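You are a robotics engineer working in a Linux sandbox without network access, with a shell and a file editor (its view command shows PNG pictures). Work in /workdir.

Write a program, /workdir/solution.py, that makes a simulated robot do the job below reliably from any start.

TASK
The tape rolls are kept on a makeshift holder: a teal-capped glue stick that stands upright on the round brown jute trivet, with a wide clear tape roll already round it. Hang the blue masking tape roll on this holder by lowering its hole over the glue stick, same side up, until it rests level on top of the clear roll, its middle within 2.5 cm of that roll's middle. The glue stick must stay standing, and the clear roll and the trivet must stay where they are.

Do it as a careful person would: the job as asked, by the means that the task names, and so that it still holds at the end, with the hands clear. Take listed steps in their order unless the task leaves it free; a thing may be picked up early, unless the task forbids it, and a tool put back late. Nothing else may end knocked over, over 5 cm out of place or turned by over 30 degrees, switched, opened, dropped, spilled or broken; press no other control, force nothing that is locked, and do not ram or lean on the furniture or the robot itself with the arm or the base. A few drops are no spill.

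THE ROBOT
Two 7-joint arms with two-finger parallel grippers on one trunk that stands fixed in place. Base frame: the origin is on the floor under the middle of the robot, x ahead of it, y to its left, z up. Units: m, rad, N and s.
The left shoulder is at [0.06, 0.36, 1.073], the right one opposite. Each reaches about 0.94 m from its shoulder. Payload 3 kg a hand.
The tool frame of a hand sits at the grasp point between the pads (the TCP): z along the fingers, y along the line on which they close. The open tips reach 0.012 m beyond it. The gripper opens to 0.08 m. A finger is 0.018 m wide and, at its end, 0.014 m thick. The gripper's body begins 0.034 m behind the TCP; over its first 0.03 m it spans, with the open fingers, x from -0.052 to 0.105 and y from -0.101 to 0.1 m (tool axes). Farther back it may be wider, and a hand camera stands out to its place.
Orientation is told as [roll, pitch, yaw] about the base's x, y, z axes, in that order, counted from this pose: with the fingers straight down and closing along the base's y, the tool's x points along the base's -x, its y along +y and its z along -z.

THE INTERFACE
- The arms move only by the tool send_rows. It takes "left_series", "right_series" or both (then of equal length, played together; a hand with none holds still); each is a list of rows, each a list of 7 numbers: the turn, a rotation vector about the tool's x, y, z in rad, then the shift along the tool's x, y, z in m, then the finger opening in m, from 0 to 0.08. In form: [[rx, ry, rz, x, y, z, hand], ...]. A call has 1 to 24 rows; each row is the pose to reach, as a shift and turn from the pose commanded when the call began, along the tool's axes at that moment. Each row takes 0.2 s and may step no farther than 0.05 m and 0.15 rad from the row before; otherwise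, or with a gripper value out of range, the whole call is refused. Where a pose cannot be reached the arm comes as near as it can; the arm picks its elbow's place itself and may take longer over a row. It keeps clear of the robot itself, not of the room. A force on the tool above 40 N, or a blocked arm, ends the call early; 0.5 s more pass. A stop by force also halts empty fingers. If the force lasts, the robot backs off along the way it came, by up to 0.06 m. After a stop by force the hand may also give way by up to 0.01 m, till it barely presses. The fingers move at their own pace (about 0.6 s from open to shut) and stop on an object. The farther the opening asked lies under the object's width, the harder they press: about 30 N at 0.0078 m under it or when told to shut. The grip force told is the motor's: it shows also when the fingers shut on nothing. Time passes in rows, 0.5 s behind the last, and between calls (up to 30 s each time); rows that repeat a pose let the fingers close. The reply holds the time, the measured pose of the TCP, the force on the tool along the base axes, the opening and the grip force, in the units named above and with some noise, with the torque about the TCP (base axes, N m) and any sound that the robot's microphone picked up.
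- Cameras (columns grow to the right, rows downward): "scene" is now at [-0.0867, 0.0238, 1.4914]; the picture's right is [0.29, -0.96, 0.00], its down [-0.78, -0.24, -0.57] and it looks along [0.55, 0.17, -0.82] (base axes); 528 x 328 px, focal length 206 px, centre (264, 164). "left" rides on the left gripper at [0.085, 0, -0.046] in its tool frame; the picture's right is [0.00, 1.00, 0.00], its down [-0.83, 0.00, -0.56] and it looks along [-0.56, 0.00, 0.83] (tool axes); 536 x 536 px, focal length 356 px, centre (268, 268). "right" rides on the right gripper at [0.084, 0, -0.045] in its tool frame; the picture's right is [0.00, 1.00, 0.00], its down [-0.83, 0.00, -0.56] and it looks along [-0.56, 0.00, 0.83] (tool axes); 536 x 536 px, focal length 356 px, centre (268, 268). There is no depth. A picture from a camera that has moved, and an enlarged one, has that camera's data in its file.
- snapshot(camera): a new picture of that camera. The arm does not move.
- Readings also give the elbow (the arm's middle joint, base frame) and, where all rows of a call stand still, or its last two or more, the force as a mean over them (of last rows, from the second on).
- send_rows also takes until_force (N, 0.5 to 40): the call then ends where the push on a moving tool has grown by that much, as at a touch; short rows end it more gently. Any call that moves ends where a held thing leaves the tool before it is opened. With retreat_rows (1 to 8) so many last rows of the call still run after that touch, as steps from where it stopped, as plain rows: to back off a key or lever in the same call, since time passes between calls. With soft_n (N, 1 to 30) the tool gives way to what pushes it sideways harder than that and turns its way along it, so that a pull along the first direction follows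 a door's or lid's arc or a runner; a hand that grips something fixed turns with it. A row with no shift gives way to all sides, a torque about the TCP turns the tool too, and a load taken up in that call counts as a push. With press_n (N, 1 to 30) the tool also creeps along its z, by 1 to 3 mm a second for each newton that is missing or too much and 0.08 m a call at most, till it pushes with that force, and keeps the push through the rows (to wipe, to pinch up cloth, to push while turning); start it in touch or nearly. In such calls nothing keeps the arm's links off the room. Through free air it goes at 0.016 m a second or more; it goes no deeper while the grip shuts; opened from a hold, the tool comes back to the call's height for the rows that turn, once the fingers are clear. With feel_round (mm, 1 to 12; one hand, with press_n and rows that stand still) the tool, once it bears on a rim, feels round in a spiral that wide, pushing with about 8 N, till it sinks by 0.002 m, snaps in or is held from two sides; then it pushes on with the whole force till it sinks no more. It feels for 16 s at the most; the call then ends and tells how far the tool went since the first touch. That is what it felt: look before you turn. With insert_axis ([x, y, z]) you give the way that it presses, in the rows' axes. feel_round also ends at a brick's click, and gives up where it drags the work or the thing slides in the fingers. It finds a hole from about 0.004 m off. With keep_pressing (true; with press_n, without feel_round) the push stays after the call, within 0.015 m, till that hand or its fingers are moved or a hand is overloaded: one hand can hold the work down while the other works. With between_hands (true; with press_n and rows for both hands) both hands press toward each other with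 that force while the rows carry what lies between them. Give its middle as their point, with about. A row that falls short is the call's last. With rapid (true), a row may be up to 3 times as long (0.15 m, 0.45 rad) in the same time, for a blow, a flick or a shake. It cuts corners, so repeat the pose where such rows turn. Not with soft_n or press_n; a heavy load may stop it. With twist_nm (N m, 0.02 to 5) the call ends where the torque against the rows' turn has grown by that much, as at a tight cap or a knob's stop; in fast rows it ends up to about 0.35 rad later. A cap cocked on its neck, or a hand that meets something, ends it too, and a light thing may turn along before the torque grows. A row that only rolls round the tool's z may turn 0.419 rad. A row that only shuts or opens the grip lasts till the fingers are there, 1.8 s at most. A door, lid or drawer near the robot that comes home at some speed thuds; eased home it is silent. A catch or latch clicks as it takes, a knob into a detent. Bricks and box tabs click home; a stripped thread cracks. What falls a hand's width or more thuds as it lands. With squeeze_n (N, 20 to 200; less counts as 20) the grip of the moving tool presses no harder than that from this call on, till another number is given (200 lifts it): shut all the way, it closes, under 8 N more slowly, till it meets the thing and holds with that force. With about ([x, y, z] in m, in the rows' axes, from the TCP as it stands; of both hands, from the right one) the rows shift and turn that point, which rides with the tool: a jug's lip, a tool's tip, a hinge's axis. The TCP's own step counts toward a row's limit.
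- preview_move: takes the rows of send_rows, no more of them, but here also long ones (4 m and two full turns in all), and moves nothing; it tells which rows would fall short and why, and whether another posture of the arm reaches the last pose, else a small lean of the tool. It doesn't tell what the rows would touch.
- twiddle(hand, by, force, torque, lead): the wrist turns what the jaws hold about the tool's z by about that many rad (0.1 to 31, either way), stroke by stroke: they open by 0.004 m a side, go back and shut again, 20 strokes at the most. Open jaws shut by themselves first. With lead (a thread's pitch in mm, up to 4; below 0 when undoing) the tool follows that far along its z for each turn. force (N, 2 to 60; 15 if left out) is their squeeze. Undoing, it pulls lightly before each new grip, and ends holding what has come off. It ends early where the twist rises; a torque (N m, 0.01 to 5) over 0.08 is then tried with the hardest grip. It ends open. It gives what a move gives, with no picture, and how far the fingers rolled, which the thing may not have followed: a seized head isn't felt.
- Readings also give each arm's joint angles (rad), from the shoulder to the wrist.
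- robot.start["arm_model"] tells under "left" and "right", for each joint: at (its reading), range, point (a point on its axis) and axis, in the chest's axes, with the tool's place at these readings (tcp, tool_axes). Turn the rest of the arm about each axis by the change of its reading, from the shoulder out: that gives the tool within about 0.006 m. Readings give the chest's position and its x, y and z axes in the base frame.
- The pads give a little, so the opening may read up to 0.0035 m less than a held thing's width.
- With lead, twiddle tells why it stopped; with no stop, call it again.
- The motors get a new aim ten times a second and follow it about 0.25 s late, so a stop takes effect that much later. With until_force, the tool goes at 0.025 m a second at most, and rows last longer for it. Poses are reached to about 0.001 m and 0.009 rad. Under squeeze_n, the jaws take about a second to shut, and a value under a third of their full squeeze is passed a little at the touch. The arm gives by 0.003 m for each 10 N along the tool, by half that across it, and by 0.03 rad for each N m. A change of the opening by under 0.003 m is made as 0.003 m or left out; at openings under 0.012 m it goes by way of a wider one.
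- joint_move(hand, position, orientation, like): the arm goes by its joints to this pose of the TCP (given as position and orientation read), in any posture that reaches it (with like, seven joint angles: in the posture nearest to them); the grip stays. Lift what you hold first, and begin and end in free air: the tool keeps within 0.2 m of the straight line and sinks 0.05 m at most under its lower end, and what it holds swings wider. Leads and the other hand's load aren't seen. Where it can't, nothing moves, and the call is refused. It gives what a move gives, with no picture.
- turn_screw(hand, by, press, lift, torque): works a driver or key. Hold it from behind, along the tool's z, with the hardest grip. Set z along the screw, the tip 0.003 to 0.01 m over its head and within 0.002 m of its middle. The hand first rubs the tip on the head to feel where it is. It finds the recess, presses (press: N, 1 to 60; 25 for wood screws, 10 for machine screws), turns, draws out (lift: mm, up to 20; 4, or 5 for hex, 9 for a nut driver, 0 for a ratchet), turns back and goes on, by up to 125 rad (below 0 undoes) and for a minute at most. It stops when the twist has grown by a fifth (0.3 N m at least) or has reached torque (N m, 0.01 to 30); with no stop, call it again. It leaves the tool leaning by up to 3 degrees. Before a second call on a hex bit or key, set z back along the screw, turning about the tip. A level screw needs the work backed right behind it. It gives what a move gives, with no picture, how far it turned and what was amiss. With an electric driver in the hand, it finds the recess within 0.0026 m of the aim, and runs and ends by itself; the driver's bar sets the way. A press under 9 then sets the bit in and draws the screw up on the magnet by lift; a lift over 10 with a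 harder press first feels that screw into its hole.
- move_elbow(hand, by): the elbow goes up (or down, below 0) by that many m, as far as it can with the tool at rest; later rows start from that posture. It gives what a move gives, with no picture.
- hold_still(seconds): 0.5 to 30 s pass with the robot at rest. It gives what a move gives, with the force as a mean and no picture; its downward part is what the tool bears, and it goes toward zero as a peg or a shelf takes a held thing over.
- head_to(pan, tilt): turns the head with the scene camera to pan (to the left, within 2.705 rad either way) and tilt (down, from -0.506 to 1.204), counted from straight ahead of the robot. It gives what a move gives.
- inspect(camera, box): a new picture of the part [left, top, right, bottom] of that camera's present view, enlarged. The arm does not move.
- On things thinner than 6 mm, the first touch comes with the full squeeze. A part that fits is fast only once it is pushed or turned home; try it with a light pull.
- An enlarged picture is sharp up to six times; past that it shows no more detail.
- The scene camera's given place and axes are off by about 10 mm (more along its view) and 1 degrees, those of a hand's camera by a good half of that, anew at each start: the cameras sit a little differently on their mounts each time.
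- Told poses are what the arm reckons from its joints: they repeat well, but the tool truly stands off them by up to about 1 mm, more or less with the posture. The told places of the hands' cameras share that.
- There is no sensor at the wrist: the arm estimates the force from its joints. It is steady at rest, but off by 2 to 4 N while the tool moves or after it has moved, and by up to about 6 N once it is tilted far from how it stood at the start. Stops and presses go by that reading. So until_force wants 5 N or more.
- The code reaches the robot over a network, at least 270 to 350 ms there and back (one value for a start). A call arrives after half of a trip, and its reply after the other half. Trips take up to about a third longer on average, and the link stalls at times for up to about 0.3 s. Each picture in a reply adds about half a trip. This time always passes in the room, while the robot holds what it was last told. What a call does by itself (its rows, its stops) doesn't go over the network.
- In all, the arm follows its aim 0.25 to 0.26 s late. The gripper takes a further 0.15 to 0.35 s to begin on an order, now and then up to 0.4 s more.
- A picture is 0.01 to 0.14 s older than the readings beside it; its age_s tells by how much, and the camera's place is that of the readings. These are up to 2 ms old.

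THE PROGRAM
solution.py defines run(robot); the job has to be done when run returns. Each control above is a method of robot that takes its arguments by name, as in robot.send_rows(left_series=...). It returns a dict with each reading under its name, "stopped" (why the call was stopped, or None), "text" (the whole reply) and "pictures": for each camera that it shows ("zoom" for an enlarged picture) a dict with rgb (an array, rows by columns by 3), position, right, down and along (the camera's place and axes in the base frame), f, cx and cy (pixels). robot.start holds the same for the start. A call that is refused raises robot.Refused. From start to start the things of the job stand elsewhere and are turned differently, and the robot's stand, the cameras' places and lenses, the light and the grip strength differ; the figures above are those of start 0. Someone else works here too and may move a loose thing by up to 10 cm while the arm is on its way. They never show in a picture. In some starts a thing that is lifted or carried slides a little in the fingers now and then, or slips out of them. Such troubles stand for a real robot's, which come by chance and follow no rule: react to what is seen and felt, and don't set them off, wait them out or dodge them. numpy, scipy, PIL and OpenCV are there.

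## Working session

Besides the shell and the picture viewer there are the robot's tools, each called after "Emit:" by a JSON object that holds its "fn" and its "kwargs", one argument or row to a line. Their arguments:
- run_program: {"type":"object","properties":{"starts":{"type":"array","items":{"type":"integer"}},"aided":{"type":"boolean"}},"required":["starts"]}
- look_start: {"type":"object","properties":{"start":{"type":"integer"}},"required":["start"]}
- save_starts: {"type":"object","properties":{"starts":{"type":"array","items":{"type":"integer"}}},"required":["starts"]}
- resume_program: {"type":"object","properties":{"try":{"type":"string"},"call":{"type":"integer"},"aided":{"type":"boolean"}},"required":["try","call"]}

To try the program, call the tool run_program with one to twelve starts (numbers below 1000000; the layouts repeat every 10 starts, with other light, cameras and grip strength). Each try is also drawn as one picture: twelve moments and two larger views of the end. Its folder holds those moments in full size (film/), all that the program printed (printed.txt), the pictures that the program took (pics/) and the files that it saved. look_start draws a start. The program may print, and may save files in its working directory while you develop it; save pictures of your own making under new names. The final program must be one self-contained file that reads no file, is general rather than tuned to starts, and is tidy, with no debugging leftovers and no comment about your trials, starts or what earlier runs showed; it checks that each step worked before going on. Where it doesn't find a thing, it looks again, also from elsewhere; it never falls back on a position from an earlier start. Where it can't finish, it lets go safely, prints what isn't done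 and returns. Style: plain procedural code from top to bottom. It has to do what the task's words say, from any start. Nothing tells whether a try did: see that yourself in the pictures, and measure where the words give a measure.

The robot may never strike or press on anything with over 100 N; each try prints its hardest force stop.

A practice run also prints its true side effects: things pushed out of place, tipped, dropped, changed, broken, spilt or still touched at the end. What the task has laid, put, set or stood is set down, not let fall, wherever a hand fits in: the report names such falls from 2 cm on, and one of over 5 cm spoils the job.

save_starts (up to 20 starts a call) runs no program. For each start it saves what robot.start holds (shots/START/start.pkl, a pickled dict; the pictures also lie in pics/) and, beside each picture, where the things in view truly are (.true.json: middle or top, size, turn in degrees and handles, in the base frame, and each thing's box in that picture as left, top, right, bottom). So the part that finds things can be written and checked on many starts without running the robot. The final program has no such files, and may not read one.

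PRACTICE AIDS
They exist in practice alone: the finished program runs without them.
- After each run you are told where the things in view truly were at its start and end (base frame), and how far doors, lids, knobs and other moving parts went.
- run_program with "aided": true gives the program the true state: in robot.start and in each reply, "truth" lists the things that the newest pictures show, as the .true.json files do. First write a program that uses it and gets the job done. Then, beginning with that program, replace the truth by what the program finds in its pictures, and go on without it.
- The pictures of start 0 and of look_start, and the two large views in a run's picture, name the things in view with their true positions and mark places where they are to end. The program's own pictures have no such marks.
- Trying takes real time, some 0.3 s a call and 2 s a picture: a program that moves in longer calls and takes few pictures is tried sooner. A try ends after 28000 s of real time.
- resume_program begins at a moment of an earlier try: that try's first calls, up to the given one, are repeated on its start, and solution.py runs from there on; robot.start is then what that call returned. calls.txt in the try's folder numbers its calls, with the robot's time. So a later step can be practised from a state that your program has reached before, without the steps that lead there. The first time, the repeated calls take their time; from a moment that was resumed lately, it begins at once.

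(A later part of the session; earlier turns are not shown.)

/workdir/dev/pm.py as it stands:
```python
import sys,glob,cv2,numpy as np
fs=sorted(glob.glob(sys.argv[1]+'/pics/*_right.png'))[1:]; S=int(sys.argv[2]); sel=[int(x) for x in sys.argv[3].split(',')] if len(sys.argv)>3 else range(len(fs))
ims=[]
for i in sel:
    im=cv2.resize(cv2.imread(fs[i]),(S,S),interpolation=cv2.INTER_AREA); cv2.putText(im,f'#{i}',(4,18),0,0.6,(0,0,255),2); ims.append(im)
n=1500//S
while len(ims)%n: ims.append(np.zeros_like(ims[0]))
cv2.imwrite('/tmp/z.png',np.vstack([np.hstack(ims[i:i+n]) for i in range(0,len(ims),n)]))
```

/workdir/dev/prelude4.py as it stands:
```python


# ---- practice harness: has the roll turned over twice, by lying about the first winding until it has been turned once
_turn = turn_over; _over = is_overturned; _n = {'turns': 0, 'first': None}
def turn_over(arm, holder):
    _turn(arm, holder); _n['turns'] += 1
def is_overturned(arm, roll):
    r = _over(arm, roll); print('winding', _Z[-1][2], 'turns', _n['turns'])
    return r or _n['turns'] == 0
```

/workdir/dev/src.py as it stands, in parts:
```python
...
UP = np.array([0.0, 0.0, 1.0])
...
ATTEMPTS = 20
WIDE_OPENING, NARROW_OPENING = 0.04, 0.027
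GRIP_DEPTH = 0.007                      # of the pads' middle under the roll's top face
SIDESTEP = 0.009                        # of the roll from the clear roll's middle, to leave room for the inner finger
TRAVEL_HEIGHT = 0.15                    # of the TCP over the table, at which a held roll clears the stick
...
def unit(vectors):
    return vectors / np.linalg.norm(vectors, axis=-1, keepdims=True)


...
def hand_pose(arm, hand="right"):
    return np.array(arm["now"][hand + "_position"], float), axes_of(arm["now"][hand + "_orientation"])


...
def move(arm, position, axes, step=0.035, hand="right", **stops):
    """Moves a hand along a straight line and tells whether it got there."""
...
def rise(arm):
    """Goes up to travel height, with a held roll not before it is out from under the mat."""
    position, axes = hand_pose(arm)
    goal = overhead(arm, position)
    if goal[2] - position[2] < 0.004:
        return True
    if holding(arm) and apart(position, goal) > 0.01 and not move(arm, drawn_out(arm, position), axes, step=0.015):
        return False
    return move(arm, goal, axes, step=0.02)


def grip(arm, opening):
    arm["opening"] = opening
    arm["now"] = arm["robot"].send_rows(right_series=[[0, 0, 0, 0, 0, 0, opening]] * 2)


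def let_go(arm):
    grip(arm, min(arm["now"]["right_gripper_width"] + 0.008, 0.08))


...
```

```bash
cd /workdir && for s in 3 7 2 8; do echo == $s; grep -n -E "move -> False|set_down|turn_over|lay_flat|pick_up|see_standing -> \(|see_held -> None" runs/026_start$s/trace.txt | sed 's/F=\[[^]]*\]//; s/; the commanded.*//' | cut -c1-230; done
```

```text
== 3
43:pick_up -> True
48:move -> False goal [0.6899, -0.2117, 0.8348] t=44.0 at [0.6904, -0.2115, 0.8501] w=0.0173  q=[0.4, 0.64, 0.03, 1.9, -1.46, 1.02, -2.9] stopped in row 9 (right hand): the force on the tool changed by as much as was asked
50:set_down -> True
60:pick_up -> False
63:lay_flat -> None
64:turn_over -> None
95:pick_up -> True
111:move -> False goal [0.7454, -0.0034, 0.8256] t=97.6 at [0.745, -0.003, 0.8312] w=0.0173  q=[0.61, 0.91, -0.2, 1.7, -0.24, -0.26, -2.73] stopped in row 7 (right hand): the force on the tool changed by as much as was asked
== 7
43:pick_up -> True
48:move -> False goal [0.6902, -0.1572, 0.8369] t=46.5 at [0.691, -0.1577, 0.8501] w=0.0168  q=[0.44, 0.67, 0.08, 1.84, -1.47, 1.04, -2.94] stopped in row 10 (right hand): the force on the tool changed by as much as was asked
50:set_down -> True
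60:pick_up -> False
63:lay_flat -> None
64:turn_over -> None
114:see_standing -> ([0.5863, -0.1719, 0.8135] [-0.1773, 0.984, 0.0161])
127:pick_up -> True
132:move -> False goal [0.5957, -0.2169, 0.7673] t=119.2 at [0.5959, -0.2165, 0.7808] w=0.0183  q=[2.0, -1.4, -1.98, 2.32, -2.52, 0.87, -1.73] stopped in row 10 (right hand): the force on the tool changed by as much as was asked
134:set_down -> True
135:lay_flat -> None
162:pick_up -> True
178:move -> False goal [0.7501, 0.0496, 0.8285] t=152.6 at [0.7503, 0.0495, 0.8335] w=0.0186  q=[2.81, -1.55, -1.87, 1.44, -2.16, 0.72, -2.11] stopped in row 7 (right hand): the force on the tool changed by as much as was asked
== 2
39:move -> False goal [0.806, -0.1615, 0.9085] t=35.4 at [0.8067, -0.1612, 0.8877] w=0.0  q=[0.09, 0.79, 0.07, 1.58, -1.37, 0.01, -1.82] stopped in row 6 (right hand): the held thing left the tool
40:pick_up -> False
67:move -> False goal [0.8208, -0.1752, 0.9085] t=57.7 at [0.8206, -0.1753, 0.8864] w=0.0  q=[0.07, 0.82, 0.07, 1.55, -1.28, 0.0, -1.92] stopped in row 6 (right hand): the held thing left the tool
68:pick_up -> False
95:pick_up -> True
100:move -> False goal [0.7383, -0.1588, 0.8334] t=90.1 at [0.7387, -0.159, 0.8529] w=0.0  q=[0.38, 0.77, 0.11, 1.66, -1.47, 1.06, -3.02] stopped in row 6 (right hand): the held thing left the tool
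102:set_down -> True
112:pick_up -> False
115:lay_flat -> None
116:turn_over -> None
147:pick_up -> True
163:move -> False goal [0.7943, 0.0479, 0.8238] t=146.4 at [0.7947, 0.048, 0.8323] w=0.0173  q=[0.53, 1.08, -0.1, 1.33, -0.43, -0.05, -2.61] stopped in row 7 (right hand): the force on the tool changed by as much as was asked
== 8
43:pick_up -> True
48:move -> False goal [0.7412, -0.1557, 0.8357] t=44.7 at [0.7412, -0.1554, 0.8487] w=0.019  q=[0.34, 0.79, 0.17, 1.64, -1.5, 1.09, -3.03] stopped in row 10 (right hand): the force on the tool changed by as much as was asked
50:set_down -> True
60:pick_up -> False
74:pick_up -> True
79:move -> False goal [0.7028, -0.1241, 0.7667] t=85.8 at [0.703, -0.124, 0.7815] w=0.0192  q=[0.76, 0.92, -0.44, 2.0, -0.08, -0.46, -2.59] stopped in row 9 (right hand): the force on the tool changed by as much as was asked
81:set_down -> True
82:lay_flat -> None
83:turn_over -> None
110:pick_up -> True
132:move -> False goal [0.7966, 0.0496, 0.8284] t=119.5 at [0.7969, 0.0495, 0.8357] w=0.0195  q=[0.55, 1.08, -0.13, 1.32, -0.42, -0.05, -2.61] stopped in row 7 (right hand): the force on the tool changed by as much as was asked
165:pick_up -> True
170:move -> False goal [0.7408, -0.158, 0.836] t=155.8 at [0.741, -0.1577, 0.8488] w=0.0192  q=[0.52, 0.77, -0.08, 1.67, -1.39, 0.95, -3.03] stopped in row 10 (right hand): the force on the tool changed by as much as was asked
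172:set_down -> True
182:pick_up -> False
196:pick_up -> True
201:move -> False goal [0.7025, -0.1242, 0.7661] t=199.2 at [0.7029, -0.1239, 0.7807] w=0.017  q=[0.69, 0.9, -0.31, 2.0, 0.14, -0.47, -2.85] stopped in row 9 (right hand): the force on the tool changed by as much as was asked
203:set_down -> True
204:lay_flat -> None
205:turn_over -> None
232:pick_up -> True
248:move -> False goal [0.7963, 0.0496, 0.8284] t=230.7 at [0.7966, 0.0502, 0.8356] w=0.0168  q=[0.6, 1.08, -0.16, 1.34, -0.15, -0.07, -2.83] stopped in row 6 (right hand): the force on the tool changed by as much as was asked
```

```bash
cd /workdir && for s in 3 7 8; do echo == $s; sed -n 44,76p runs/026_start$s/trace.txt | sed 's/; the commanded.*//' | cut -c1-210; done
```

```text
== 3
move -> True goal [0.6899, -0.2117, 0.9099] t=34.4 at [0.6901, -0.2125, 0.9095] w=0.0173 F=[1.9, 1.1, -0.5] q=[-0.01, 0.47, 0.14, 1.93, -2.25, 0.04, -0.96] 
move -> True goal [0.6899, -0.2117, 0.9099] t=39.9 at [0.6897, -0.2112, 0.9099] w=0.0173 F=[1.8, 0.7, 0.7] q=[0.39, 0.51, 0.05, 1.94, -1.42, 1.03, -3.0] 
go_over -> True
move -> True goal [0.6899, -0.2117, 0.8698] t=41.4 at [0.6904, -0.2118, 0.87] w=0.0173 F=[1.0, -0.6, 3.1] q=[0.4, 0.6, 0.04, 1.91, -1.45, 1.03, -2.93] 
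move -> False goal [0.6899, -0.2117, 0.8348] t=44.0 at [0.6904, -0.2115, 0.8501] w=0.0173 F=[0.6, -0.4, 2.4] q=[0.4, 0.64, 0.03, 1.9, -1.46, 1.02, -2.9] stopped in row 9 (right hand): the force on the tool chan
grip -> None goal 0.0253 t=45.5 at [0.6896, -0.2114, 0.8502] w=0.0253 F=[1.1, -0.2, 3.1] q=[0.4, 0.63, 0.03, 1.9, -1.47, 1.02, -2.9] 
set_down -> True
move -> True goal [0.6861, -0.1715, 0.8502] t=46.8 at [0.6864, -0.1717, 0.8503] w=0.0252 F=[1.2, -0.7, 1.3] q=[0.44, 0.67, 0.06, 1.84, -1.41, 1.08, -2.92] 
move -> True goal [0.6861, -0.1715, 0.9802] t=49.0 at [0.6859, -0.1723, 0.9803] w=0.0252 F=[1.2, 0.1, -0.5] q=[0.42, 0.42, 0.09, 1.9, -1.31, 1.12, -3.13] 
move -> True goal [0.6896, -0.2114, 0.9802] t=53.5 at [0.6904, -0.2117, 0.9794] w=0.0252 F=[-0.3, 1.6, -0.7] q=[0.03, 0.35, 0.22, 1.87, -0.11, 0.84, -2.92] 
move -> True goal [0.6948, -0.2712, 0.9802] t=57.9 at [0.6941, -0.2708, 0.9812] w=0.0252 F=[-0.6, 1.0, -2.2] q=[-0.42, 0.32, 0.45, 2.09, 1.43, 0.74, -3.16] 
move -> True goal [0.6964, -0.2765, 0.9099] t=59.8 at [0.6966, -0.2764, 0.9106] w=0.0402 F=[0.6, 1.7, -1.9] q=[-0.42, 0.48, 0.44, 2.05, 1.48, 0.7, -3.32] 
go_over -> True
move -> True goal [0.6964, -0.2765, 0.8506] t=61.4 at [0.6965, -0.2764, 0.8501] w=0.0402 F=[-0.6, 1.3, -0.5] q=[-0.41, 0.62, 0.42, 2.0, 1.53, 0.69, -3.44] 
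look ->  #7
see_roll -> ([0.711, -0.2058, 0.7495] [0.0528, -0.7204, -0.6916])
pick_up -> False
look ->  #8
see_roll -> ([0.7109, -0.2061, 0.7493] [0.0537, -0.7234, -0.6883])
lay_flat -> None
turn_over -> None
move -> True goal [0.6965, -0.2764, 0.9099] t=64.2 at [0.6965, -0.2767, 0.9098] w=0.0402 F=[-1.2, 1.3, -3.8] q=[-0.41, 0.48, 0.43, 2.05, 1.48, 0.71, -3.3] 
move -> True goal [0.6173, -0.0215, 0.9339] t=71.1 at [0.6176, -0.0216, 0.9337] w=0.0402 F=[0.0, -0.7, -0.8] q=[0.91, 0.44, -0.33, 2.27, 0.14, -0.32, -3.04] 
look ->  #9
cap_in_place -> True[0.7286, 0.0483, 0.8639]
move -> True goal [0.5814, -0.2437, 0.9149] t=73.9 at [0.5809, -0.2434, 0.9137] w=0.0402 F=[0.5, 1.0, 0.3] q=[0.69, 0.3, -0.41, 2.66, 0.11, -0.56, -3.0] 
look ->  #10
see_mat -> inf
see_roll -> ([0.7108, -0.2022, 0.784] [0.0045, 0.0092, 0.9999])
move -> True goal [0.6327, -0.225, 0.914] t=75.6 at [0.6333, -0.2249, 0.9134] w=0.0402 F=[-2.4, -0.6, 0.3] q=[0.67, 0.39, -0.4, 2.48, 0.08, -0.47, -2.97] 
look ->  #11
see_mat -> inf
see_roll -> ([0.7109, -0.2019, 0.7842] [0.0019, 0.0094, 1.0])
== 7
move -> True goal [0.6902, -0.1572, 0.9114] t=36.1 at [0.691, -0.1582, 0.912] w=0.0168 F=[-0.5, 0.7, -1.2] q=[0.17, 0.48, 0.04, 1.9, -2.11, 0.04, -1.01] 
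move -> True goal [0.6902, -0.1572, 0.9114] t=41.8 at [0.6896, -0.1566, 0.9119] w=0.0168 F=[-0.2, 2.1, -2.3] q=[0.43, 0.54, 0.09, 1.89, -1.43, 1.06, -3.01] 
go_over -> True
move -> True goal [0.6902, -0.1572, 0.8719] t=43.6 at [0.6903, -0.157, 0.871] w=0.0168 F=[0.7, 2.3, -1.3] q=[0.44, 0.63, 0.08, 1.86, -1.46, 1.05, -2.96] 
move -> False goal [0.6902, -0.1572, 0.8369] t=46.5 at [0.691, -0.1577, 0.8501] w=0.0168 F=[0.5, 0.2, 1.2] q=[0.44, 0.67, 0.08, 1.84, -1.47, 1.04, -2.94] stopped in row 10 (right hand): the force on the tool ch
grip -> None goal 0.0248 t=48.2 at [0.6899, -0.1576, 0.8502] w=0.0249 F=[1.5, 0.9, 1.5] q=[0.44, 0.67, 0.08, 1.84, -1.47, 1.04, -2.94] 
set_down -> True
move -> True goal [0.6832, -0.1182, 0.8502] t=49.6 at [0.6836, -0.1188, 0.8504] w=0.0249 F=[0.9, 0.7, -0.5] q=[0.48, 0.7, 0.1, 1.78, -1.42, 1.1, -2.95] 
move -> True goal [0.6832, -0.1182, 0.9802] t=52.0 at [0.6828, -0.1176, 0.9801] w=0.0249 F=[1.7, 1.0, 0.1] q=[0.46, 0.46, 0.13, 1.84, -1.32, 1.15, -3.15] 
move -> True goal [0.6899, -0.1576, 0.9802] t=56.6 at [0.6897, -0.1577, 0.98] w=0.0249 F=[0.5, -0.8, -2.0] q=[0.05, 0.4, 0.29, 1.81, -0.16, 0.86, -2.89] 
move -> True goal [0.6999, -0.2168, 0.9802] t=61.3 at [0.6998, -0.217, 0.9805] w=0.0249 F=[-0.8, 1.3, 0.1] q=[-0.45, 0.39, 0.58, 2.03, 1.35, 0.69, -3.12] 
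move -> True goal [0.7026, -0.2206, 0.9114] t=63.0 at [0.7025, -0.22, 0.9112] w=0.0397 F=[-1.1, 0.3, -0.5] q=[-0.44, 0.55, 0.56, 2.0, 1.41, 0.64, -3.28] 
go_over -> True
move -> True goal [0.7026, -0.2206, 0.8521] t=64.7 at [0.703, -0.2211, 0.8523] w=0.0397 F=[-1.3, -0.6, -0.2] q=[-0.42, 0.69, 0.55, 1.95, 1.44, 0.61, -3.4] 
look ->  #7
see_roll -> None
pick_up -> False
look ->  #8
see_roll -> None
lay_flat -> None
turn_over -> None
move -> True goal [0.703, -0.2211, 0.9114] t=67.9 at [0.703, -0.2205, 0.9113] w=0.0397 F=[-0.9, -0.1, -0.4] q=[-0.43, 0.55, 0.56, 2.0, 1.4, 0.64, -3.27] 
move -> True goal [0.6227, 0.0238, 0.9354] t=74.9 at [0.6238, 0.023, 0.9353] w=0.0397 F=[-1.0, -0.9, -0.4] q=[0.96, 0.5, -0.37, 2.17, -0.03, -0.27, -2.87] 
look ->  #9
cap_in_place -> True[0.7306, 0.0995, 0.8654]
move -> True goal [0.5853, -0.1971, 0.9164] t=77.7 at [0.5853, -0.1961, 0.9167] w=0.0397 F=[-0.7, 1.7, 0.5] q=[0.87, 0.33, -0.54, 2.61, 0.02, -0.52, -2.91] 
look ->  #10
see_mat -> inf
see_roll -> None
move -> True goal [0.64, -0.06, 1.02] t=80.7 at [0.641, -0.0603, 1.0194] w=0.0397 F=[-1.5, -0.7, -0.6] q=[1.1, 0.27, -0.61, 2.27, 0.09, -0.12, -3.0] 
look ->  #11
see_roll -> ([0.569, -0.4285, 0.3589] [0.5832, -0.5538, 0.5943])
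see_roll -> None
== 8
move -> True goal [0.7412, -0.1557, 0.911] t=34.3 at [0.7403, -0.1559, 0.9107] w=0.019 F=[-0.4, -0.4, -1.2] q=[0.23, 0.64, -0.08, 1.66, -2.1, -0.12, -1.07] 
move -> True goal [0.7412, -0.1557, 0.911] t=40.4 at [0.7416, -0.1556, 0.9106] w=0.019 F=[1.1, 2.6, -1.9] q=[0.31, 0.67, 0.2, 1.69, -1.46, 1.1, -3.1] 
go_over -> True
move -> True goal [0.7412, -0.1557, 0.8707] t=41.9 at [0.7408, -0.1564, 0.8714] w=0.019 F=[0.9, 1.6, -2.0] q=[0.33, 0.74, 0.18, 1.67, -1.49, 1.09, -3.05] 
move -> False goal [0.7412, -0.1557, 0.8357] t=44.7 at [0.7412, -0.1554, 0.8487] w=0.019 F=[2.6, 1.0, -0.5] q=[0.34, 0.79, 0.17, 1.64, -1.5, 1.09, -3.03] stopped in row 10 (right hand): the force on the tool ch
grip -> None goal 0.0270 t=46.1 at [0.7412, -0.1554, 0.8487] w=0.027 F=[2.3, 1.1, -0.1] q=[0.34, 0.79, 0.17, 1.64, -1.5, 1.09, -3.03] 
set_down -> True
move -> True goal [0.7354, -0.1158, 0.8487] t=47.5 at [0.7353, -0.1161, 0.849] w=0.027 F=[1.1, 0.3, -0.3] q=[0.39, 0.83, 0.19, 1.57, -1.46, 1.15, -3.04] 
move -> True goal [0.7354, -0.1158, 0.9787] t=49.7 at [0.7347, -0.1156, 0.9784] w=0.027 F=[2.1, 1.5, -1.9] q=[0.37, 0.6, 0.22, 1.64, -1.35, 1.19, -3.22] 
move -> True goal [0.7412, -0.1554, 0.9787] t=54.4 at [0.741, -0.1544, 0.9795] w=0.027 F=[1.3, -0.7, 0.1] q=[-0.06, 0.58, 0.44, 1.56, -0.31, 0.98, -2.82] 
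move -> True goal [0.7499, -0.2148, 0.9787] t=59.4 at [0.7509, -0.2163, 0.9781] w=0.027 F=[0.3, -1.7, -1.7] q=[-0.71, 0.68, 0.94, 1.89, 0.97, 0.47, -2.91] 
move -> True goal [0.7502, -0.2209, 0.911] t=61.1 at [0.7503, -0.2203, 0.9101] w=0.04 F=[1.6, -1.7, -2.7] q=[-0.69, 0.83, 0.92, 1.86, 0.97, 0.4, -3.04] 
go_over -> True
move -> True goal [0.7502, -0.2209, 0.8517] t=62.7 at [0.7504, -0.2204, 0.8524] w=0.04 F=[0.8, -2.6, -0.1] q=[-0.67, 0.97, 0.9, 1.82, 0.96, 0.36, -3.13] 
look ->  #7
see_roll -> ([0.7184, -0.1819, 0.8162] [0.1511, -0.9885, -0.0033])
pick_up -> False
look ->  #8
see_roll -> ([0.7184, -0.182, 0.8162] [0.1513, -0.9885, -0.0038])
move -> True goal [0.7566, -0.2219, 0.911] t=65.5 at [0.7563, -0.2219, 0.9115] w=0.04 F=[1.1, -2.4, -2.0] q=[-0.67, 0.83, 0.9, 1.84, 0.97, 0.41, -3.02] 
go_over -> True
move -> True goal [0.7566, -0.2219, 0.8507] t=67.1 at [0.7565, -0.2212, 0.8501] w=0.04 F=[0.6, -1.6, -0.9] q=[-0.65, 0.98, 0.88, 1.79, 0.96, 0.38, -3.12] 
look ->  #9
see_roll -> ([0.7182, -0.1819, 0.8158] [0.1521, -0.9884, -0.0031])
move -> True goal [0.749, -0.1725, 0.8509] t=70.5 at [0.7491, -0.1729, 0.8512] w=0.04 F=[2.5, -2.4, -0.5] q=[-0.6, 1.01, 0.93, 1.8, 0.99, 0.28, -3.14] 
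grip -> None goal 0.0000 t=72.4 at [0.7492, -0.173, 0.8511] w=0.0192 F=[2.8, -2.4, -0.6] q=[-0.6, 1.01, 0.93, 1.8, 0.99, 0.28, -3.14] 
move -> True goal [0.7492, -0.173, 0.911] t=73.9 at [0.7492, -0.1726, 0.9103] w=0.0192 F=[0.5, -1.6, -3.5] q=[-0.61, 0.86, 0.93, 1.85, 1.01, 0.34, -3.05] 
look ->  #10
see_roll -> ([0.7192, -0.1819, 0.8777] [0.148, -0.9889, 0.0151])
see_held -> ([0.7192, -0.1819, 0.8777] [0.148, -0.9889, 0.0151])([0.0041, 0.045, -0.0027] [0.6945, -0.0109, -0.7195])
pick_up -> True
move -> True goal [0.7028, -0.1241, 0.911] t=75.7 at [0.702, -0.1245, 0.9111] w=0.0192 F=[0.5, -1.9, -2.6] q=[-0.66, 0.88, 1.09, 1.97, 1.15, 0.17, -3.18] 
move -> True goal [0.7028, -0.1241, 0.911] t=81.1 at [0.7036, -0.1241, 0.912] w=0.0192 F=[-0.3, 0.2, -1.2] q=[0.82, 0.58, -0.52, 2.13, -0.2, -0.26, -2.58] 
```

```bash
cd /workdir && sed -n 22,34p runs/026_start7/calls.txt | cut -c1-160; sed -n 22,34p runs/026_start3/calls.txt | cut -c1-160; cat dev/src.py > solution.py && cat >> solution.py <<'E'


def run(robot):
    arm = {"robot": robot, "now": robot.start, "opening": 0.0, "mount": np.zeros(6), "travel height": 0.91, "mat": np.inf}
    def say(t):
        r = robot.snapshot(camera='right'); th = r['truth']; th = th['things'] if isinstance(th, dict) else th
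        c = [x for x in th if x['name'] == 'masking tape']
        print(t, arm['now']['time'], arm['now']['right_position'], arm['now']['right_gripper_width'], arm['now']['right_ft_force'], [(x['centre'], x['tilt'], x['yaw']) for x in c])
    say('start'); p, a = hand_pose(arm)
    face = unit((a[:, 0] - a[:, 2]) * [1, 1, 0]); print(face)
    let_go(arm); say('open'); robot.hold_still(seconds=2); say('wait')
    for d in (0.005, 0.01, 0.02, 0.04):
        move(arm, p + d * face, a, step=0.02); say(d)
    robot.hold_still(seconds=4); say('wait')
E
```

```text
22 34.2 s snapshot
23 36.1 s send_rows
24 41.8 s send_rows
25 42.3 s preview_move
26 43.6 s send_rows
27 46.5 s send_rows
28 48.2 s send_rows
29 49.6 s send_rows
30 52.0 s send_rows
31 56.6 s send_rows
32 61.3 s send_rows
33 63.0 s send_rows
34 63.4 s preview_move
22 32.6 s snapshot
23 34.4 s send_rows
24 39.9 s send_rows
25 40.2 s preview_move
26 41.4 s send_rows
27 44.0 s send_rows
28 45.5 s send_rows
29 46.8 s send_rows
30 49.0 s send_rows
31 53.5 s send_rows
32 57.9 s send_rows
33 59.8 s send_rows
34 60.2 s preview_move
```

Emit:
{"fn": "resume_program", "kwargs": {
  "try": "026_start7",
  "call": 27,
  "aided": true
}}

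```text
start 7: the program ran to its end; ended at 65 s after 15 calls; force stops 0; side effects: masking tape tipped; picture: runs/027_start7/film.png
truly, at the start (base frame, m): masking tape middle [0.78, -0.127, 0.772], turned 169.0 degrees; wide tape roll middle [0.73, 0.1, 0.79], turned -90.0 degrees; glue stick cap middle [0.73, 0.1, 0.849], turned -90.0 degrees; glue stick middle [0.73, 0.1, 0.808], turned -90.0 degrees; round jute trivet middle [0.73, 0.1, 0.763], turned -90.0 degrees; white tape liner middle [0.935, -0.293, 0.832], its own corners [[0.941, -0.269, 0.831], [0.899, -0.341, 0.829], [0.918, -0.327, 0.831], [0.977, -0.255, 0.838]], 100% lying open
truly, at the end (base frame, m): masking tape middle [0.651, -0.173, 0.814], turned -168.0 degrees; wide tape roll middle [0.73, 0.1, 0.79], turned -90.0 degrees; glue stick cap middle [0.73, 0.1, 0.849], turned -90.0 degrees; glue stick middle [0.73, 0.1, 0.808], turned -90.0 degrees; round jute trivet middle [0.73, 0.1, 0.763], turned -90.0 degrees; white tape liner middle [0.935, -0.293, 0.832], its own corners [[0.941, -0.269, 0.831], [0.899, -0.341, 0.829], [0.918, -0.327, 0.831], [0.977, -0.255, 0.838]], 100% lying open; white tape liner middle [0.971, -0.259, 0.835], its own corners [[0.941, -0.222, 0.835], [0.991, -0.301, 0.83], [1.0, -0.296, 0.834], [0.965, -0.235, 0.84]], 100% lying open; craft stick middle [1.01, -0.114, 0.842], turned -132.0 degrees; craft stick middle [1.035, -0.088, 0.838], turned -131.0 degrees; green turf mat middle [1.028, 0.013, 0.833], turned -90.0 degrees; craft stick middle [1.05, -0.126, 0.838], turned -136.0 degrees; craft stick middle [1.05, -0.111, 0.839], turned -136.0 degrees; craft stick middle [1.061, -0.085, 0.839], turned -142.0 degrees; bead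 box lid middle [1.006, -0.331, 0.857], turned to -0.0 degrees (shut 0.0, open 150.0); clear bead box middle [1.006, -0.331, 0.842], turned -140.0 degrees; stick house frame middle [1.045, 0.038, 0.915], turned -85.0 degrees
truly, parts that move: bead box lid turns from 0 (shut) to 150 (open) degrees: -0 at the start, -0 to -0 on the way, -0 at the end
start 46.5 [0.6909, -0.1576, 0.8503] 0.0168 [0.5, 0.2, 1.2] [([0.662, -0.171, 0.816], 91, -171.0)]
[-0.15402955  0.98806624 -0.        ]
open 48.8 [0.69, -0.1573, 0.8503] 0.0249 [0.7, 0.5, 1.2] [([0.658, -0.172, 0.816], 90, -170.0)]
wait 48.8 [0.69, -0.1573, 0.8503] 0.0249 [0.7, 0.5, 1.2] [([0.658, -0.172, 0.816], 90, -170.0)]
0.005 53.9 [0.6903, -0.1528, 0.8506] 0.0249 [-0.3, -0.1, 0.1] [([0.66, -0.171, 0.816], 90, -168.0)]
0.01 55.6 [0.6894, -0.1478, 0.8493] 0.0249 [0.7, 0.0, -0.8] [([0.659, -0.171, 0.816], 90, -167.0)]
0.02 57.2 [0.6877, -0.1384, 0.8508] 0.0249 [0.6, 1.1, -1.1] [([0.651, -0.173, 0.814], 90, -168.0)]
0.04 59.1 [0.685, -0.1177, 0.8503] 0.0249 [0.6, 1.1, -0.5] [([0.651, -0.173, 0.814], 90, -168.0)]
wait 59.1 [0.685, -0.1177, 0.8503] 0.0249 [0.6, 1.1, -0.5] [([0.651, -0.173, 0.814], 90, -168.0)]
```

Emit:
{"fn": "resume_program", "kwargs": {
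  "try": "026_start3",
  "call": 27,
  "aided": true
}}

```text
start 3: the program ran to its end; ended at 62 s after 15 calls; force stops 0; side effects: masking tape tipped; picture: runs/028_start3/film.png
truly, at the start (base frame, m): masking tape middle [0.769, -0.158, 0.772], turned -131.0 degrees; wide tape roll middle [0.73, 0.05, 0.79], turned -90.0 degrees; white tape liner middle [0.935, -0.343, 0.832], its own corners [[0.941, -0.319, 0.831], [0.899, -0.392, 0.829], [0.918, -0.377, 0.831], [0.977, -0.305, 0.838]], 100% lying open; glue stick cap middle [0.73, 0.05, 0.849], turned -90.0 degrees; white tape liner middle [0.971, -0.31, 0.835], its own corners [[0.941, -0.272, 0.835], [0.991, -0.351, 0.83], [1.0, -0.346, 0.834], [0.964, -0.285, 0.84]], 100% lying open; glue stick middle [0.73, 0.05, 0.808], turned -90.0 degrees; white tape liner middle [0.987, -0.268, 0.839], its own corners [[0.986, -0.234, 0.838], [0.97, -0.296, 0.837], [0.992, -0.279, 0.838], [0.992, -0.232, 0.838]], 100% lying open; white tape liner middle [0.988, -0.344, 0.831], its own corners [[0.984, -0.336, 0.831], [0.966, -0.362, 0.831], [1.015, -0.342, 0.832], [1.016, -0.332, 0.83]], 100% lying open; craft stick middle [0.995, -0.291, 0.831], turned -40.0 degrees; bead middle [0.987, -0.387, 0.835], turned -140.0 degrees; craft stick middle [1.002, -0.241, 0.838], turned -81.0 degrees; craft stick middle [1.005, -0.252, 0.84], turned -168.0 degrees; bead box lid middle [1.006, -0.381, 0.857], turned to -0.0 degrees (shut 0.0, open 150.0); round jute trivet middle [0.73, 0.05, 0.763], turned -90.0 degrees; bead middle [1.01, -0.354, 0.835], turned -140.0 degrees; clear bead box middle [1.006, -0.381, 0.842], turned -140.0 degrees
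truly, at the end (base frame, m): masking tape middle [0.658, -0.22, 0.814], turned -168.0 degrees; wide tape roll middle [0.73, 0.05, 0.79], turned -90.0 degrees; glue stick cap middle [0.73, 0.05, 0.849], turned -90.0 degrees; glue stick middle [0.73, 0.05, 0.808], turned -90.0 degrees; round jute trivet middle [0.73, 0.05, 0.763], turned -90.0 degrees; white tape liner middle [0.935, -0.343, 0.832], its own corners [[0.941, -0.319, 0.831], [0.899, -0.392, 0.829], [0.918, -0.377, 0.831], [0.977, -0.305, 0.838]], 100% lying open; white tape liner middle [0.971, -0.31, 0.835], its own corners [[0.941, -0.272, 0.835], [0.991, -0.351, 0.83], [1.0, -0.346, 0.834], [0.964, -0.285, 0.84]], 100% lying open; white tape liner middle [0.988, -0.344, 0.831], its own corners [[0.984, -0.336, 0.831], [0.966, -0.362, 0.831], [1.015, -0.342, 0.832], [1.016, -0.332, 0.83]], 100% lying open; craft stick middle [1.035, -0.138, 0.838], turned -131.0 degrees; green turf mat middle [1.028, -0.037, 0.833], turned -90.0 degrees; bead middle [0.987, -0.372, 0.835], turned -140.0 degrees; bead middle [0.983, -0.38, 0.835], turned -140.0 degrees; craft stick middle [1.05, -0.161, 0.839], turned -136.0 degrees; bead middle [0.995, -0.37, 0.835], turned -140.0 degrees; craft stick middle [1.061, -0.135, 0.839], turned -142.0 degrees; bead box lid middle [1.006, -0.381, 0.857], turned to -0.0 degrees (shut 0.0, open 150.0)
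truly, parts that move: bead box lid turns from 0 (shut) to 150 (open) degrees: -0 at the start, -0 to -0 on the way, -0 at the end
start 44.0 [0.6904, -0.2114, 0.8502] 0.0173 [0.6, -0.4, 2.4] [([0.661, -0.221, 0.816], 90, -173.0)]
[-0.07554596  0.99714232 -0.        ]
open 46.0 [0.6895, -0.2117, 0.85] 0.0253 [0.8, 0.4, 2.7] [([0.657, -0.221, 0.815], 90, -176.0)]
wait 46.0 [0.6895, -0.2117, 0.85] 0.0253 [0.8, 0.4, 2.7] [([0.657, -0.221, 0.815], 90, -176.0)]
0.005 50.8 [0.6906, -0.2063, 0.8505] 0.0253 [0.2, -1.2, 2.4] [([0.659, -0.221, 0.815], 90, -171.0)]
0.01 52.3 [0.6895, -0.2018, 0.8506] 0.0253 [1.2, -1.7, 2.2] [([0.66, -0.22, 0.815], 90, -168.0)]
0.02 53.8 [0.6888, -0.1911, 0.8503] 0.0253 [1.7, -0.7, 2.4] [([0.658, -0.22, 0.814], 90, -168.0)]
0.04 55.7 [0.6869, -0.1714, 0.8498] 0.0252 [0.5, 0.1, 2.2] [([0.658, -0.22, 0.814], 90, -168.0)]
wait 55.7 [0.6869, -0.1714, 0.8498] 0.0252 [0.5, 0.1, 2.2] [([0.658, -0.22, 0.814], 90, -168.0)]
```

```bash
cd /workdir && python3 - <<'E'
s=open('dev/src.py').read()
def rep(a,b):
    global s
    assert s.count(a)==1,(a,s.count(a)); s=s.replace(a,b)
rep('''        return
    position, axes = hand_pose(arm)
    high = position + 0.13 * UP
''','''        return
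    grip(arm, SETTLING_OPENING)
    position, axes = hand_pose(arm)
    high = position + 0.13 * UP
''')
rep('''WIDE_OPENING, NARROW_OPENING = 0.04, 0.027
''','''WIDE_OPENING, NARROW_OPENING = 0.04, 0.027
SETTLING_OPENING = 0.05                 # lets a roll that stands on its rim come to rest free of the fingers
''')
open('dev/src.py','w').write(s)
E
cat dev/src.py dev/trace.py dev/prelude4.py > solution.py
```

```text
(no output)
```

Emit:
{"fn": "run_program", "kwargs": {
  "starts": [3,7,9,4],
  "aided": true
}}

```text
start 3: the program ran to its end; ended at 331 s after 198 calls; force stops 0; side effects: none; picture: runs/029_start3/film.png
truly, at the start (base frame, m): masking tape middle [0.769, -0.158, 0.772], turned -131.0 degrees; wide tape roll middle [0.73, 0.05, 0.79], turned -90.0 degrees; white tape liner middle [0.935, -0.343, 0.832], its own corners [[0.941, -0.319, 0.831], [0.899, -0.392, 0.829], [0.918, -0.377, 0.831], [0.977, -0.305, 0.838]], 100% lying open; glue stick cap middle [0.73, 0.05, 0.849], turned -90.0 degrees; white tape liner middle [0.971, -0.31, 0.835], its own corners [[0.941, -0.272, 0.835], [0.991, -0.351, 0.83], [1.0, -0.346, 0.834], [0.964, -0.285, 0.84]], 100% lying open; glue stick middle [0.73, 0.05, 0.808], turned -90.0 degrees; white tape liner middle [0.987, -0.268, 0.839], its own corners [[0.986, -0.234, 0.838], [0.97, -0.296, 0.837], [0.992, -0.279, 0.838], [0.992, -0.232, 0.838]], 100% lying open; white tape liner middle [0.988, -0.344, 0.831], its own corners [[0.984, -0.336, 0.831], [0.966, -0.362, 0.831], [1.015, -0.342, 0.832], [1.016, -0.332, 0.83]], 100% lying open; craft stick middle [0.995, -0.291, 0.831], turned -40.0 degrees; bead middle [0.987, -0.387, 0.835], turned -140.0 degrees; craft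 stick middle [1.002, -0.241, 0.838], turned -81.0 degrees; craft stick middle [1.005, -0.252, 0.84], turned -168.0 degrees; bead box lid middle [1.006, -0.381, 0.857], turned to -0.0 degrees (shut 0.0, open 150.0); round jute trivet middle [0.73, 0.05, 0.763], turned -90.0 degrees; bead middle [1.01, -0.354, 0.835], turned -140.0 degrees; clear bead box middle [1.006, -0.381, 0.842], turned -140.0 degrees
truly, at the end (base frame, m): masking tape middle [0.73, 0.041, 0.825], turned -98.0 degrees; wide tape roll middle [0.73, 0.05, 0.79], turned -90.0 degrees; glue stick cap middle [0.73, 0.05, 0.849], turned -90.0 degrees; glue stick middle [0.73, 0.05, 0.808], turned -90.0 degrees; round jute trivet middle [0.73, 0.05, 0.763], turned -90.0 degrees; wood chip middle [0.91, -0.07, 0.838], turned -115.0 degrees; wood chip middle [1.0, -0.11, 0.838], turned -15.0 degrees; green turf mat middle [1.028, -0.037, 0.833], turned -90.0 degrees; striped stick panel middle [1.045, -0.012, 0.93], turned -86.0 degrees; craft stick middle [1.01, -0.164, 0.842], turned -132.0 degrees; stick house frame middle [1.045, -0.012, 0.915], turned -86.0 degrees; craft stick middle [1.035, -0.138, 0.838], turned -131.0 degrees; craft stick middle [1.002, -0.241, 0.838], turned -81.0 degrees
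truly, parts that move: bead box lid turns from 0 (shut) to 150 (open) degrees: -0 at the start, -0 to -0 on the way, -0 at the end
winding 1.0 turns 0
winding -1.0 turns 1
winding -1.0 turns 2
winding 1.0 turns 3
winding 1.0 turns 3
Done: the blue roll rests level on the clear roll, round the standing glue stick.

start 7: the program ran to its end; ended at 252 s after 151 calls; force stops 0; side effects: none; picture: runs/029_start7/film.png
truly, at the start (base frame, m): masking tape middle [0.78, -0.127, 0.772], turned 169.0 degrees; wide tape roll middle [0.73, 0.1, 0.79], turned -90.0 degrees; glue stick cap middle [0.73, 0.1, 0.849], turned -90.0 degrees; glue stick middle [0.73, 0.1, 0.808], turned -90.0 degrees; round jute trivet middle [0.73, 0.1, 0.763], turned -90.0 degrees; white tape liner middle [0.935, -0.293, 0.832], its own corners [[0.941, -0.269, 0.831], [0.899, -0.341, 0.829], [0.918, -0.327, 0.831], [0.977, -0.255, 0.838]], 100% lying open
truly, at the end (base frame, m): masking tape middle [0.731, 0.093, 0.825], turned 170.0 degrees; wide tape roll middle [0.73, 0.1, 0.79], turned -90.0 degrees; glue stick cap middle [0.73, 0.1, 0.849], turned -90.0 degrees; glue stick middle [0.73, 0.1, 0.808], turned -90.0 degrees; round jute trivet middle [0.73, 0.1, 0.763], turned -90.0 degrees; wood chip middle [0.91, -0.02, 0.838], turned -115.0 degrees; craft stick middle [1.01, -0.114, 0.842], turned -132.0 degrees; white tape liner middle [0.987, -0.218, 0.839], its own corners [[0.986, -0.183, 0.838], [0.97, -0.246, 0.837], [0.992, -0.229, 0.838], [0.992, -0.182, 0.838]], 100% lying open; green turf mat middle [1.028, 0.013, 0.833], turned -90.0 degrees; craft stick middle [1.002, -0.191, 0.838], turned -81.0 degrees; striped stick panel middle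 [1.045, 0.038, 0.93], turned -85.0 degrees; craft stick middle [1.035, -0.088, 0.838], turned -131.0 degrees; stick house frame middle [1.045, 0.038, 0.915], turned -85.0 degrees; craft stick middle [1.018, -0.193, 0.837], turned -81.0 degrees; half stick middle [1.027, -0.172, 0.841], turned -124.0 degrees; craft stick middle [0.995, -0.241, 0.831], turned -40.0 degrees
winding 1.0 turns 0
winding -1.0 turns 1
winding 1.0 turns 2
winding 1.0 turns 2
winding 1.0 turns 2
Done: the blue roll rests level on the clear roll, round the standing glue stick.

start 9: the program ran to its end; ended at 231 s after 138 calls; force stops 0; side effects: none; picture: runs/029_start9/film.png
truly, at the start (base frame, m): masking tape middle [0.784, -0.121, 0.772], turned 108.0 degrees; wide tape roll middle [0.73, 0.1, 0.79], turned -90.0 degrees; glue stick cap middle [0.73, 0.1, 0.849], turned -90.0 degrees; glue stick middle [0.73, 0.1, 0.808], turned -90.0 degrees; round jute trivet middle [0.73, 0.1, 0.763], turned -90.0 degrees; white tape liner middle [0.935, -0.293, 0.832], its own corners [[0.941, -0.269, 0.831], [0.899, -0.341, 0.829], [0.918, -0.327, 0.831], [0.977, -0.255, 0.838]], 100% lying open; pen stand with a star middle [0.909, 0.342, 0.802], turned -114.0 degrees; white tape liner middle [0.971, -0.259, 0.835], its own corners [[0.941, -0.222, 0.835], [0.991, -0.301, 0.83], [1.0, -0.296, 0.834], [0.965, -0.235, 0.84]], 100% lying open; white tape liner middle [0.987, -0.218, 0.839], its own corners [[0.986, -0.183, 0.838], [0.97, -0.246, 0.837], [0.992, -0.229, 0.838], [0.992, -0.182, 0.838]], 100% lying open; white tape liner middle [0.988, -0.294, 0.831], its own corners [[0.985, -0.286, 0.831], [0.966, -0.312, 0.831], [1.015, -0.292, 0.832], [1.017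, -0.281, 0.83]], 100% lying open
truly, at the end (base frame, m): masking tape middle [0.732, 0.092, 0.825], turned 2.0 degrees; wide tape roll middle [0.73, 0.1, 0.79], turned -90.0 degrees; glue stick cap middle [0.73, 0.1, 0.849], turned -90.0 degrees; glue stick middle [0.73, 0.1, 0.808], turned -90.0 degrees; round jute trivet middle [0.73, 0.1, 0.763], turned -90.0 degrees; wood chip middle [0.91, -0.02, 0.838], turned -115.0 degrees; craft stick middle [1.01, -0.114, 0.842], turned -132.0 degrees; green turf mat middle [1.028, 0.013, 0.833], turned -90.0 degrees; craft stick middle [1.002, -0.191, 0.838], turned -81.0 degrees; striped stick panel middle [1.045, 0.038, 0.93], turned -85.0 degrees; stick house frame middle [1.045, 0.038, 0.915], turned -85.0 degrees; craft stick middle [1.018, -0.193, 0.837], turned -81.0 degrees
winding 1.0 turns 0
winding -1.0 turns 1
winding 0 turns 2
winding 1.0 turns 2
Done: the blue roll rests level on the clear roll, round the standing glue stick.

start 4: the program ran to its end; ended at 225 s after 145 calls; force stops 0; side effects: none; picture: runs/029_start4/film.png
truly, at the start (base frame, m): masking tape middle [0.764, -0.144, 0.772], turned 74.0 degrees; wide tape roll middle [0.78, 0.1, 0.79], turned -90.0 degrees; glue stick cap middle [0.78, 0.1, 0.849], turned -90.0 degrees; glue stick middle [0.78, 0.1, 0.808], turned -90.0 degrees; round jute trivet middle [0.78, 0.1, 0.763], turned -90.0 degrees; white tape liner middle [0.985, -0.293, 0.832], its own corners [[0.991, -0.269, 0.831], [0.949, -0.342, 0.829], [0.968, -0.327, 0.831], [1.027, -0.255, 0.838]], 100% lying open; white tape liner middle [1.021, -0.26, 0.835], its own corners [[0.991, -0.222, 0.835], [1.041, -0.301, 0.83], [1.05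, -0.296, 0.834], [1.015, -0.235, 0.84]], 100% lying open
truly, at the end (base frame, m): masking tape middle [0.781, 0.092, 0.825], turned 45.0 degrees; wide tape roll middle [0.78, 0.1, 0.79], turned -90.0 degrees; glue stick cap middle [0.78, 0.1, 0.849], turned -90.0 degrees; glue stick middle [0.78, 0.1, 0.808], turned -90.0 degrees; round jute trivet middle [0.78, 0.1, 0.763], turned -90.0 degrees; wood chip middle [0.96, -0.02, 0.838], turned -115.0 degrees
winding 1.0 turns 0
winding 1.0 turns 0
winding -1.0 turns 1
winding 1.0 turns 2
winding 1.0 turns 2
Done: the blue roll rests level on the clear roll, round the standing glue stick.
```

```bash
cd /workdir && for s in 3 7 9 4; do echo == $s; grep -n -E "left the tool|set_down|turn_over|lay_flat|pick_up -> False|see_standing -> \(|see_held -> None|go_over -> False|see_winding -> 0" runs/029_start$s/trace.txt | sed 's/F=\[[^]]*\]//; s/; the commanded.*//' | cut -c1-200; grep -E "move -> False" runs/029_start$s/trace.txt | grep -v "stopped in" | cut -c1-220; done
```

```text
== 3
50:set_down -> True
61:pick_up -> False
82:set_down -> True
83:lay_flat -> None
84:turn_over -> None
121:set_down -> True
132:pick_up -> False
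135:lay_flat -> None
136:turn_over -> None
151:see_standing -> ([0.6396, -0.2191, 0.8167] [-0.3011, 0.9536, -0.0064])
176:set_down -> True
177:lay_flat -> None
211:set_down -> True
222:pick_up -> False
243:set_down -> True
244:lay_flat -> None
245:turn_over -> None
== 7
50:set_down -> True
74:set_down -> True
75:lay_flat -> None
76:turn_over -> None
113:set_down -> True
124:pick_up -> False
145:set_down -> True
146:lay_flat -> None
147:turn_over -> None
173:move -> False goal [0.669, -0.2147, 0.9117] t=208.7 at [0.6701, -0.2145, 0.911] w=0.0  q=[-0.0, 0.42, 0.16, 1.97, -2.5, 0.05, -0.69] stopped in row 7 (right hand): the held thing left the tool
174:pick_up -> False
move -> False goal [0.6519, -0.1241, 0.7669] t=176.1 at [0.6526, -0.1241, 0.7815] w=0.0186 F=[-1.2, 0.6, 3.3] q=[0.83, 0.87, -0.42, 2.17, 0.04, -0.58, -2.69] 
== 9
50:set_down -> True
66:see_held -> None([0.0049, 0.047, -0.0019] [0.7071, 0.0, -0.7071])
67:pick_up -> False
70:lay_flat -> None
71:turn_over -> None
81:set_down -> True
118:set_down -> True
129:pick_up -> False
150:set_down -> True
151:lay_flat -> None
152:turn_over -> None
162:see_winding -> 0
== 4
39:move -> False goal [0.7697, -0.1902, 0.9103] t=32.4 at [0.7696, -0.1904, 0.8518] w=0.0  q=[0.04, 0.78, 0.1, 1.6, -2.06, 0.02, -1.18] stopped in row 4 (right hand): the held thing left the tool
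40:pick_up -> False
74:set_down -> True
85:pick_up -> False
106:set_down -> True
107:lay_flat -> None
108:turn_over -> None
142:set_down -> True
153:pick_up -> False
169:move -> False goal [0.7028, -0.1249, 0.9103] t=181.3 at [0.7027, -0.1241, 0.9106] w=0.0  q=[0.39, 0.5, -0.06, 1.9, 0.93, 0.52, -3.18] stopped in row 10 (right hand): the held thing left the tool
170:go_over -> False
171:set_down -> False
172:lay_flat -> None
173:turn_over -> None
```

```bash
cd /workdir && sed -n 129,136p runs/029_start3/trace.txt | cut -c1-200; sed -n 58,82p runs/029_start9/trace.txt | cut -c1-220;  sed -n 156,164p runs/029_start9/trace.txt | cut -c1-220; a=$(sed -n 129,134p runs/029_start3/trace.txt | grep -o '#[0-9]*' | tr -d '#' | head -1); python3 dev/pm.py runs/029_start3 480 $a; cp /tmp/z.png /tmp/z1.png; b=$(sed -n 58,70p runs/029_start9/trace.txt | grep -o '#[0-9]*' | tr -d '#' | head -2 | paste -sd,); python3 dev/pm.py runs/029_start9 480 $b; python3 -c "
import cv2,numpy as np
cv2.imwrite('/tmp/z.png',np.hstack([cv2.imread('/tmp/z1.png')[:480,:480],cv2.imread('/tmp/z.png')[:480,:960]]))"
```

```text
move -> True goal [0.6966, -0.2762, 0.8507] t=150.8 at [0.6966, -0.2766, 0.851] w=0.0404 F=[-0.3, 2.1, -0.5] q=[-0.39, 0.62, 0.41, 2.0, 1.53, 0.68, -3.44] 
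look ->  #16
see_roll -> ([0.6461, -0.2408, 0.8153] [0.3012, -0.9536, -0.0042])
pick_up -> False
look ->  #17
see_roll -> ([0.6447, -0.2352, 0.8154] [0.2027, -0.9743, -0.0987])
lay_flat -> None
turn_over -> None
move -> True goal [0.7038, -0.2213, 0.8533] t=63.2 at [0.7038, -0.2219, 0.8536] w=0.0397 F=[-2.5, -2.2, -2.5] q=[-0.45, 0.7, 0.58, 1.95, 1.41, 0.59, -3.38] 
look ->  #7
see_roll -> ([0.6623, -0.1818, 0.8152] [0.1134, -0.9934, 0.0187])
move -> True goal [0.6956, -0.172, 0.8533] t=66.7 at [0.6953, -0.1721, 0.8527] w=0.0397 F=[0.2, -1.2, -1.8] q=[-0.4, 0.71, 0.63, 1.95, 1.53, 0.5, -3.45] 
grip -> None goal 0.0000 t=68.5 at [0.6953, -0.172, 0.8527] w=0.0191 F=[0.7, -0.8, -2.1] q=[-0.4, 0.71, 0.63, 1.95, 1.53, 0.5, -3.45] 
move -> True goal [0.6953, -0.172, 0.9126] t=70.0 at [0.6949, -0.1715, 0.9121] w=0.0191 F=[-0.2, -2.0, -5.8] q=[-0.41, 0.56, 0.65, 2.0, 1.48, 0.53, -3.31] 
look ->  #8
see_roll -> None
see_held -> None([0.0049, 0.047, -0.0019] [0.7071, 0.0, -0.7071])
pick_up -> False
look ->  #9
see_roll -> None
lay_flat -> None
turn_over -> None
move -> True goal [0.6224, 0.0241, 0.9366] t=78.6 at [0.6228, 0.0247, 0.9363] w=0.0191 F=[1.6, -2.3, -3.1] q=[0.98, 0.5, -0.4, 2.17, -0.06, -0.27, -2.84] 
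look ->  #10
cap_in_place -> True[0.7302, 0.1001, 0.8666]
move -> True goal [0.6532, -0.1237, 0.9126] t=81.2 at [0.6519, -0.1241, 0.9121] w=0.0191 F=[-2.4, -2.2, -2.4] q=[0.42, 0.46, -0.14, 2.3, -0.41, -0.42, -2.84] 
move -> True goal [0.6532, -0.1237, 0.9126] t=82.6 at [0.6541, -0.1236, 0.9128] w=0.0191 F=[-0.6, -4.7, -4.3] q=[0.9, 0.5, -0.48, 2.3, 0.13, -0.35, -2.89] 
go_over -> True
move -> True goal [0.6532, -0.1237, 0.8027] t=84.7 at [0.6531, -0.1235, 0.8026] w=0.0191 F=[1.2, -4.2, -3.0] q=[0.81, 0.8, -0.39, 2.2, 0.09, -0.54, -2.77] 
move -> False goal [0.6532, -0.1237, 0.7677] t=87.5 at [0.6533, -0.1241, 0.7805] w=0.0191 F=[-2.7, -2.9, -1.6] q=[0.8, 0.86, -0.39, 2.16, 0.09, -0.56, -2.76] stopped in row 10 (right hand): the force on the tool changed 
grip -> None goal 0.0271 t=89.0 at [0.6533, -0.1241, 0.7807] w=0.0273 F=[-2.7, -2.7, -1.0] q=[0.8, 0.86, -0.39, 2.17, 0.09, -0.56, -2.76] 
set_down -> True
move -> True goal [0.6533, -0.1241, 0.9126] t=91.2 at [0.6521, -0.1238, 0.9126] w=0.0273 F=[-0.8, -4.7, -2.7] q=[0.94, 0.51, -0.54, 2.31, 0.06, -0.36, -2.82] 
cap_in_place -> True[0.7301, 0.0996, 0.8666]
move -> True goal [0.5866, -0.1977, 0.9176] t=186.1 at [0.5867, -0.198, 0.9166] w=0.0261 F=[-0.6, -2.8, -3.0] q=[0.83, 0.32, -0.5, 2.61, 0.04, -0.53, -2.93] 
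look ->  #21
see_mat -> inf
see_roll -> ([0.6657, -0.1697, 0.7861] [-0.0188, 0.0061, 0.9998])
look ->  #22
see_winding -> 0
is_overturned -> False
hangs_well -> False
```

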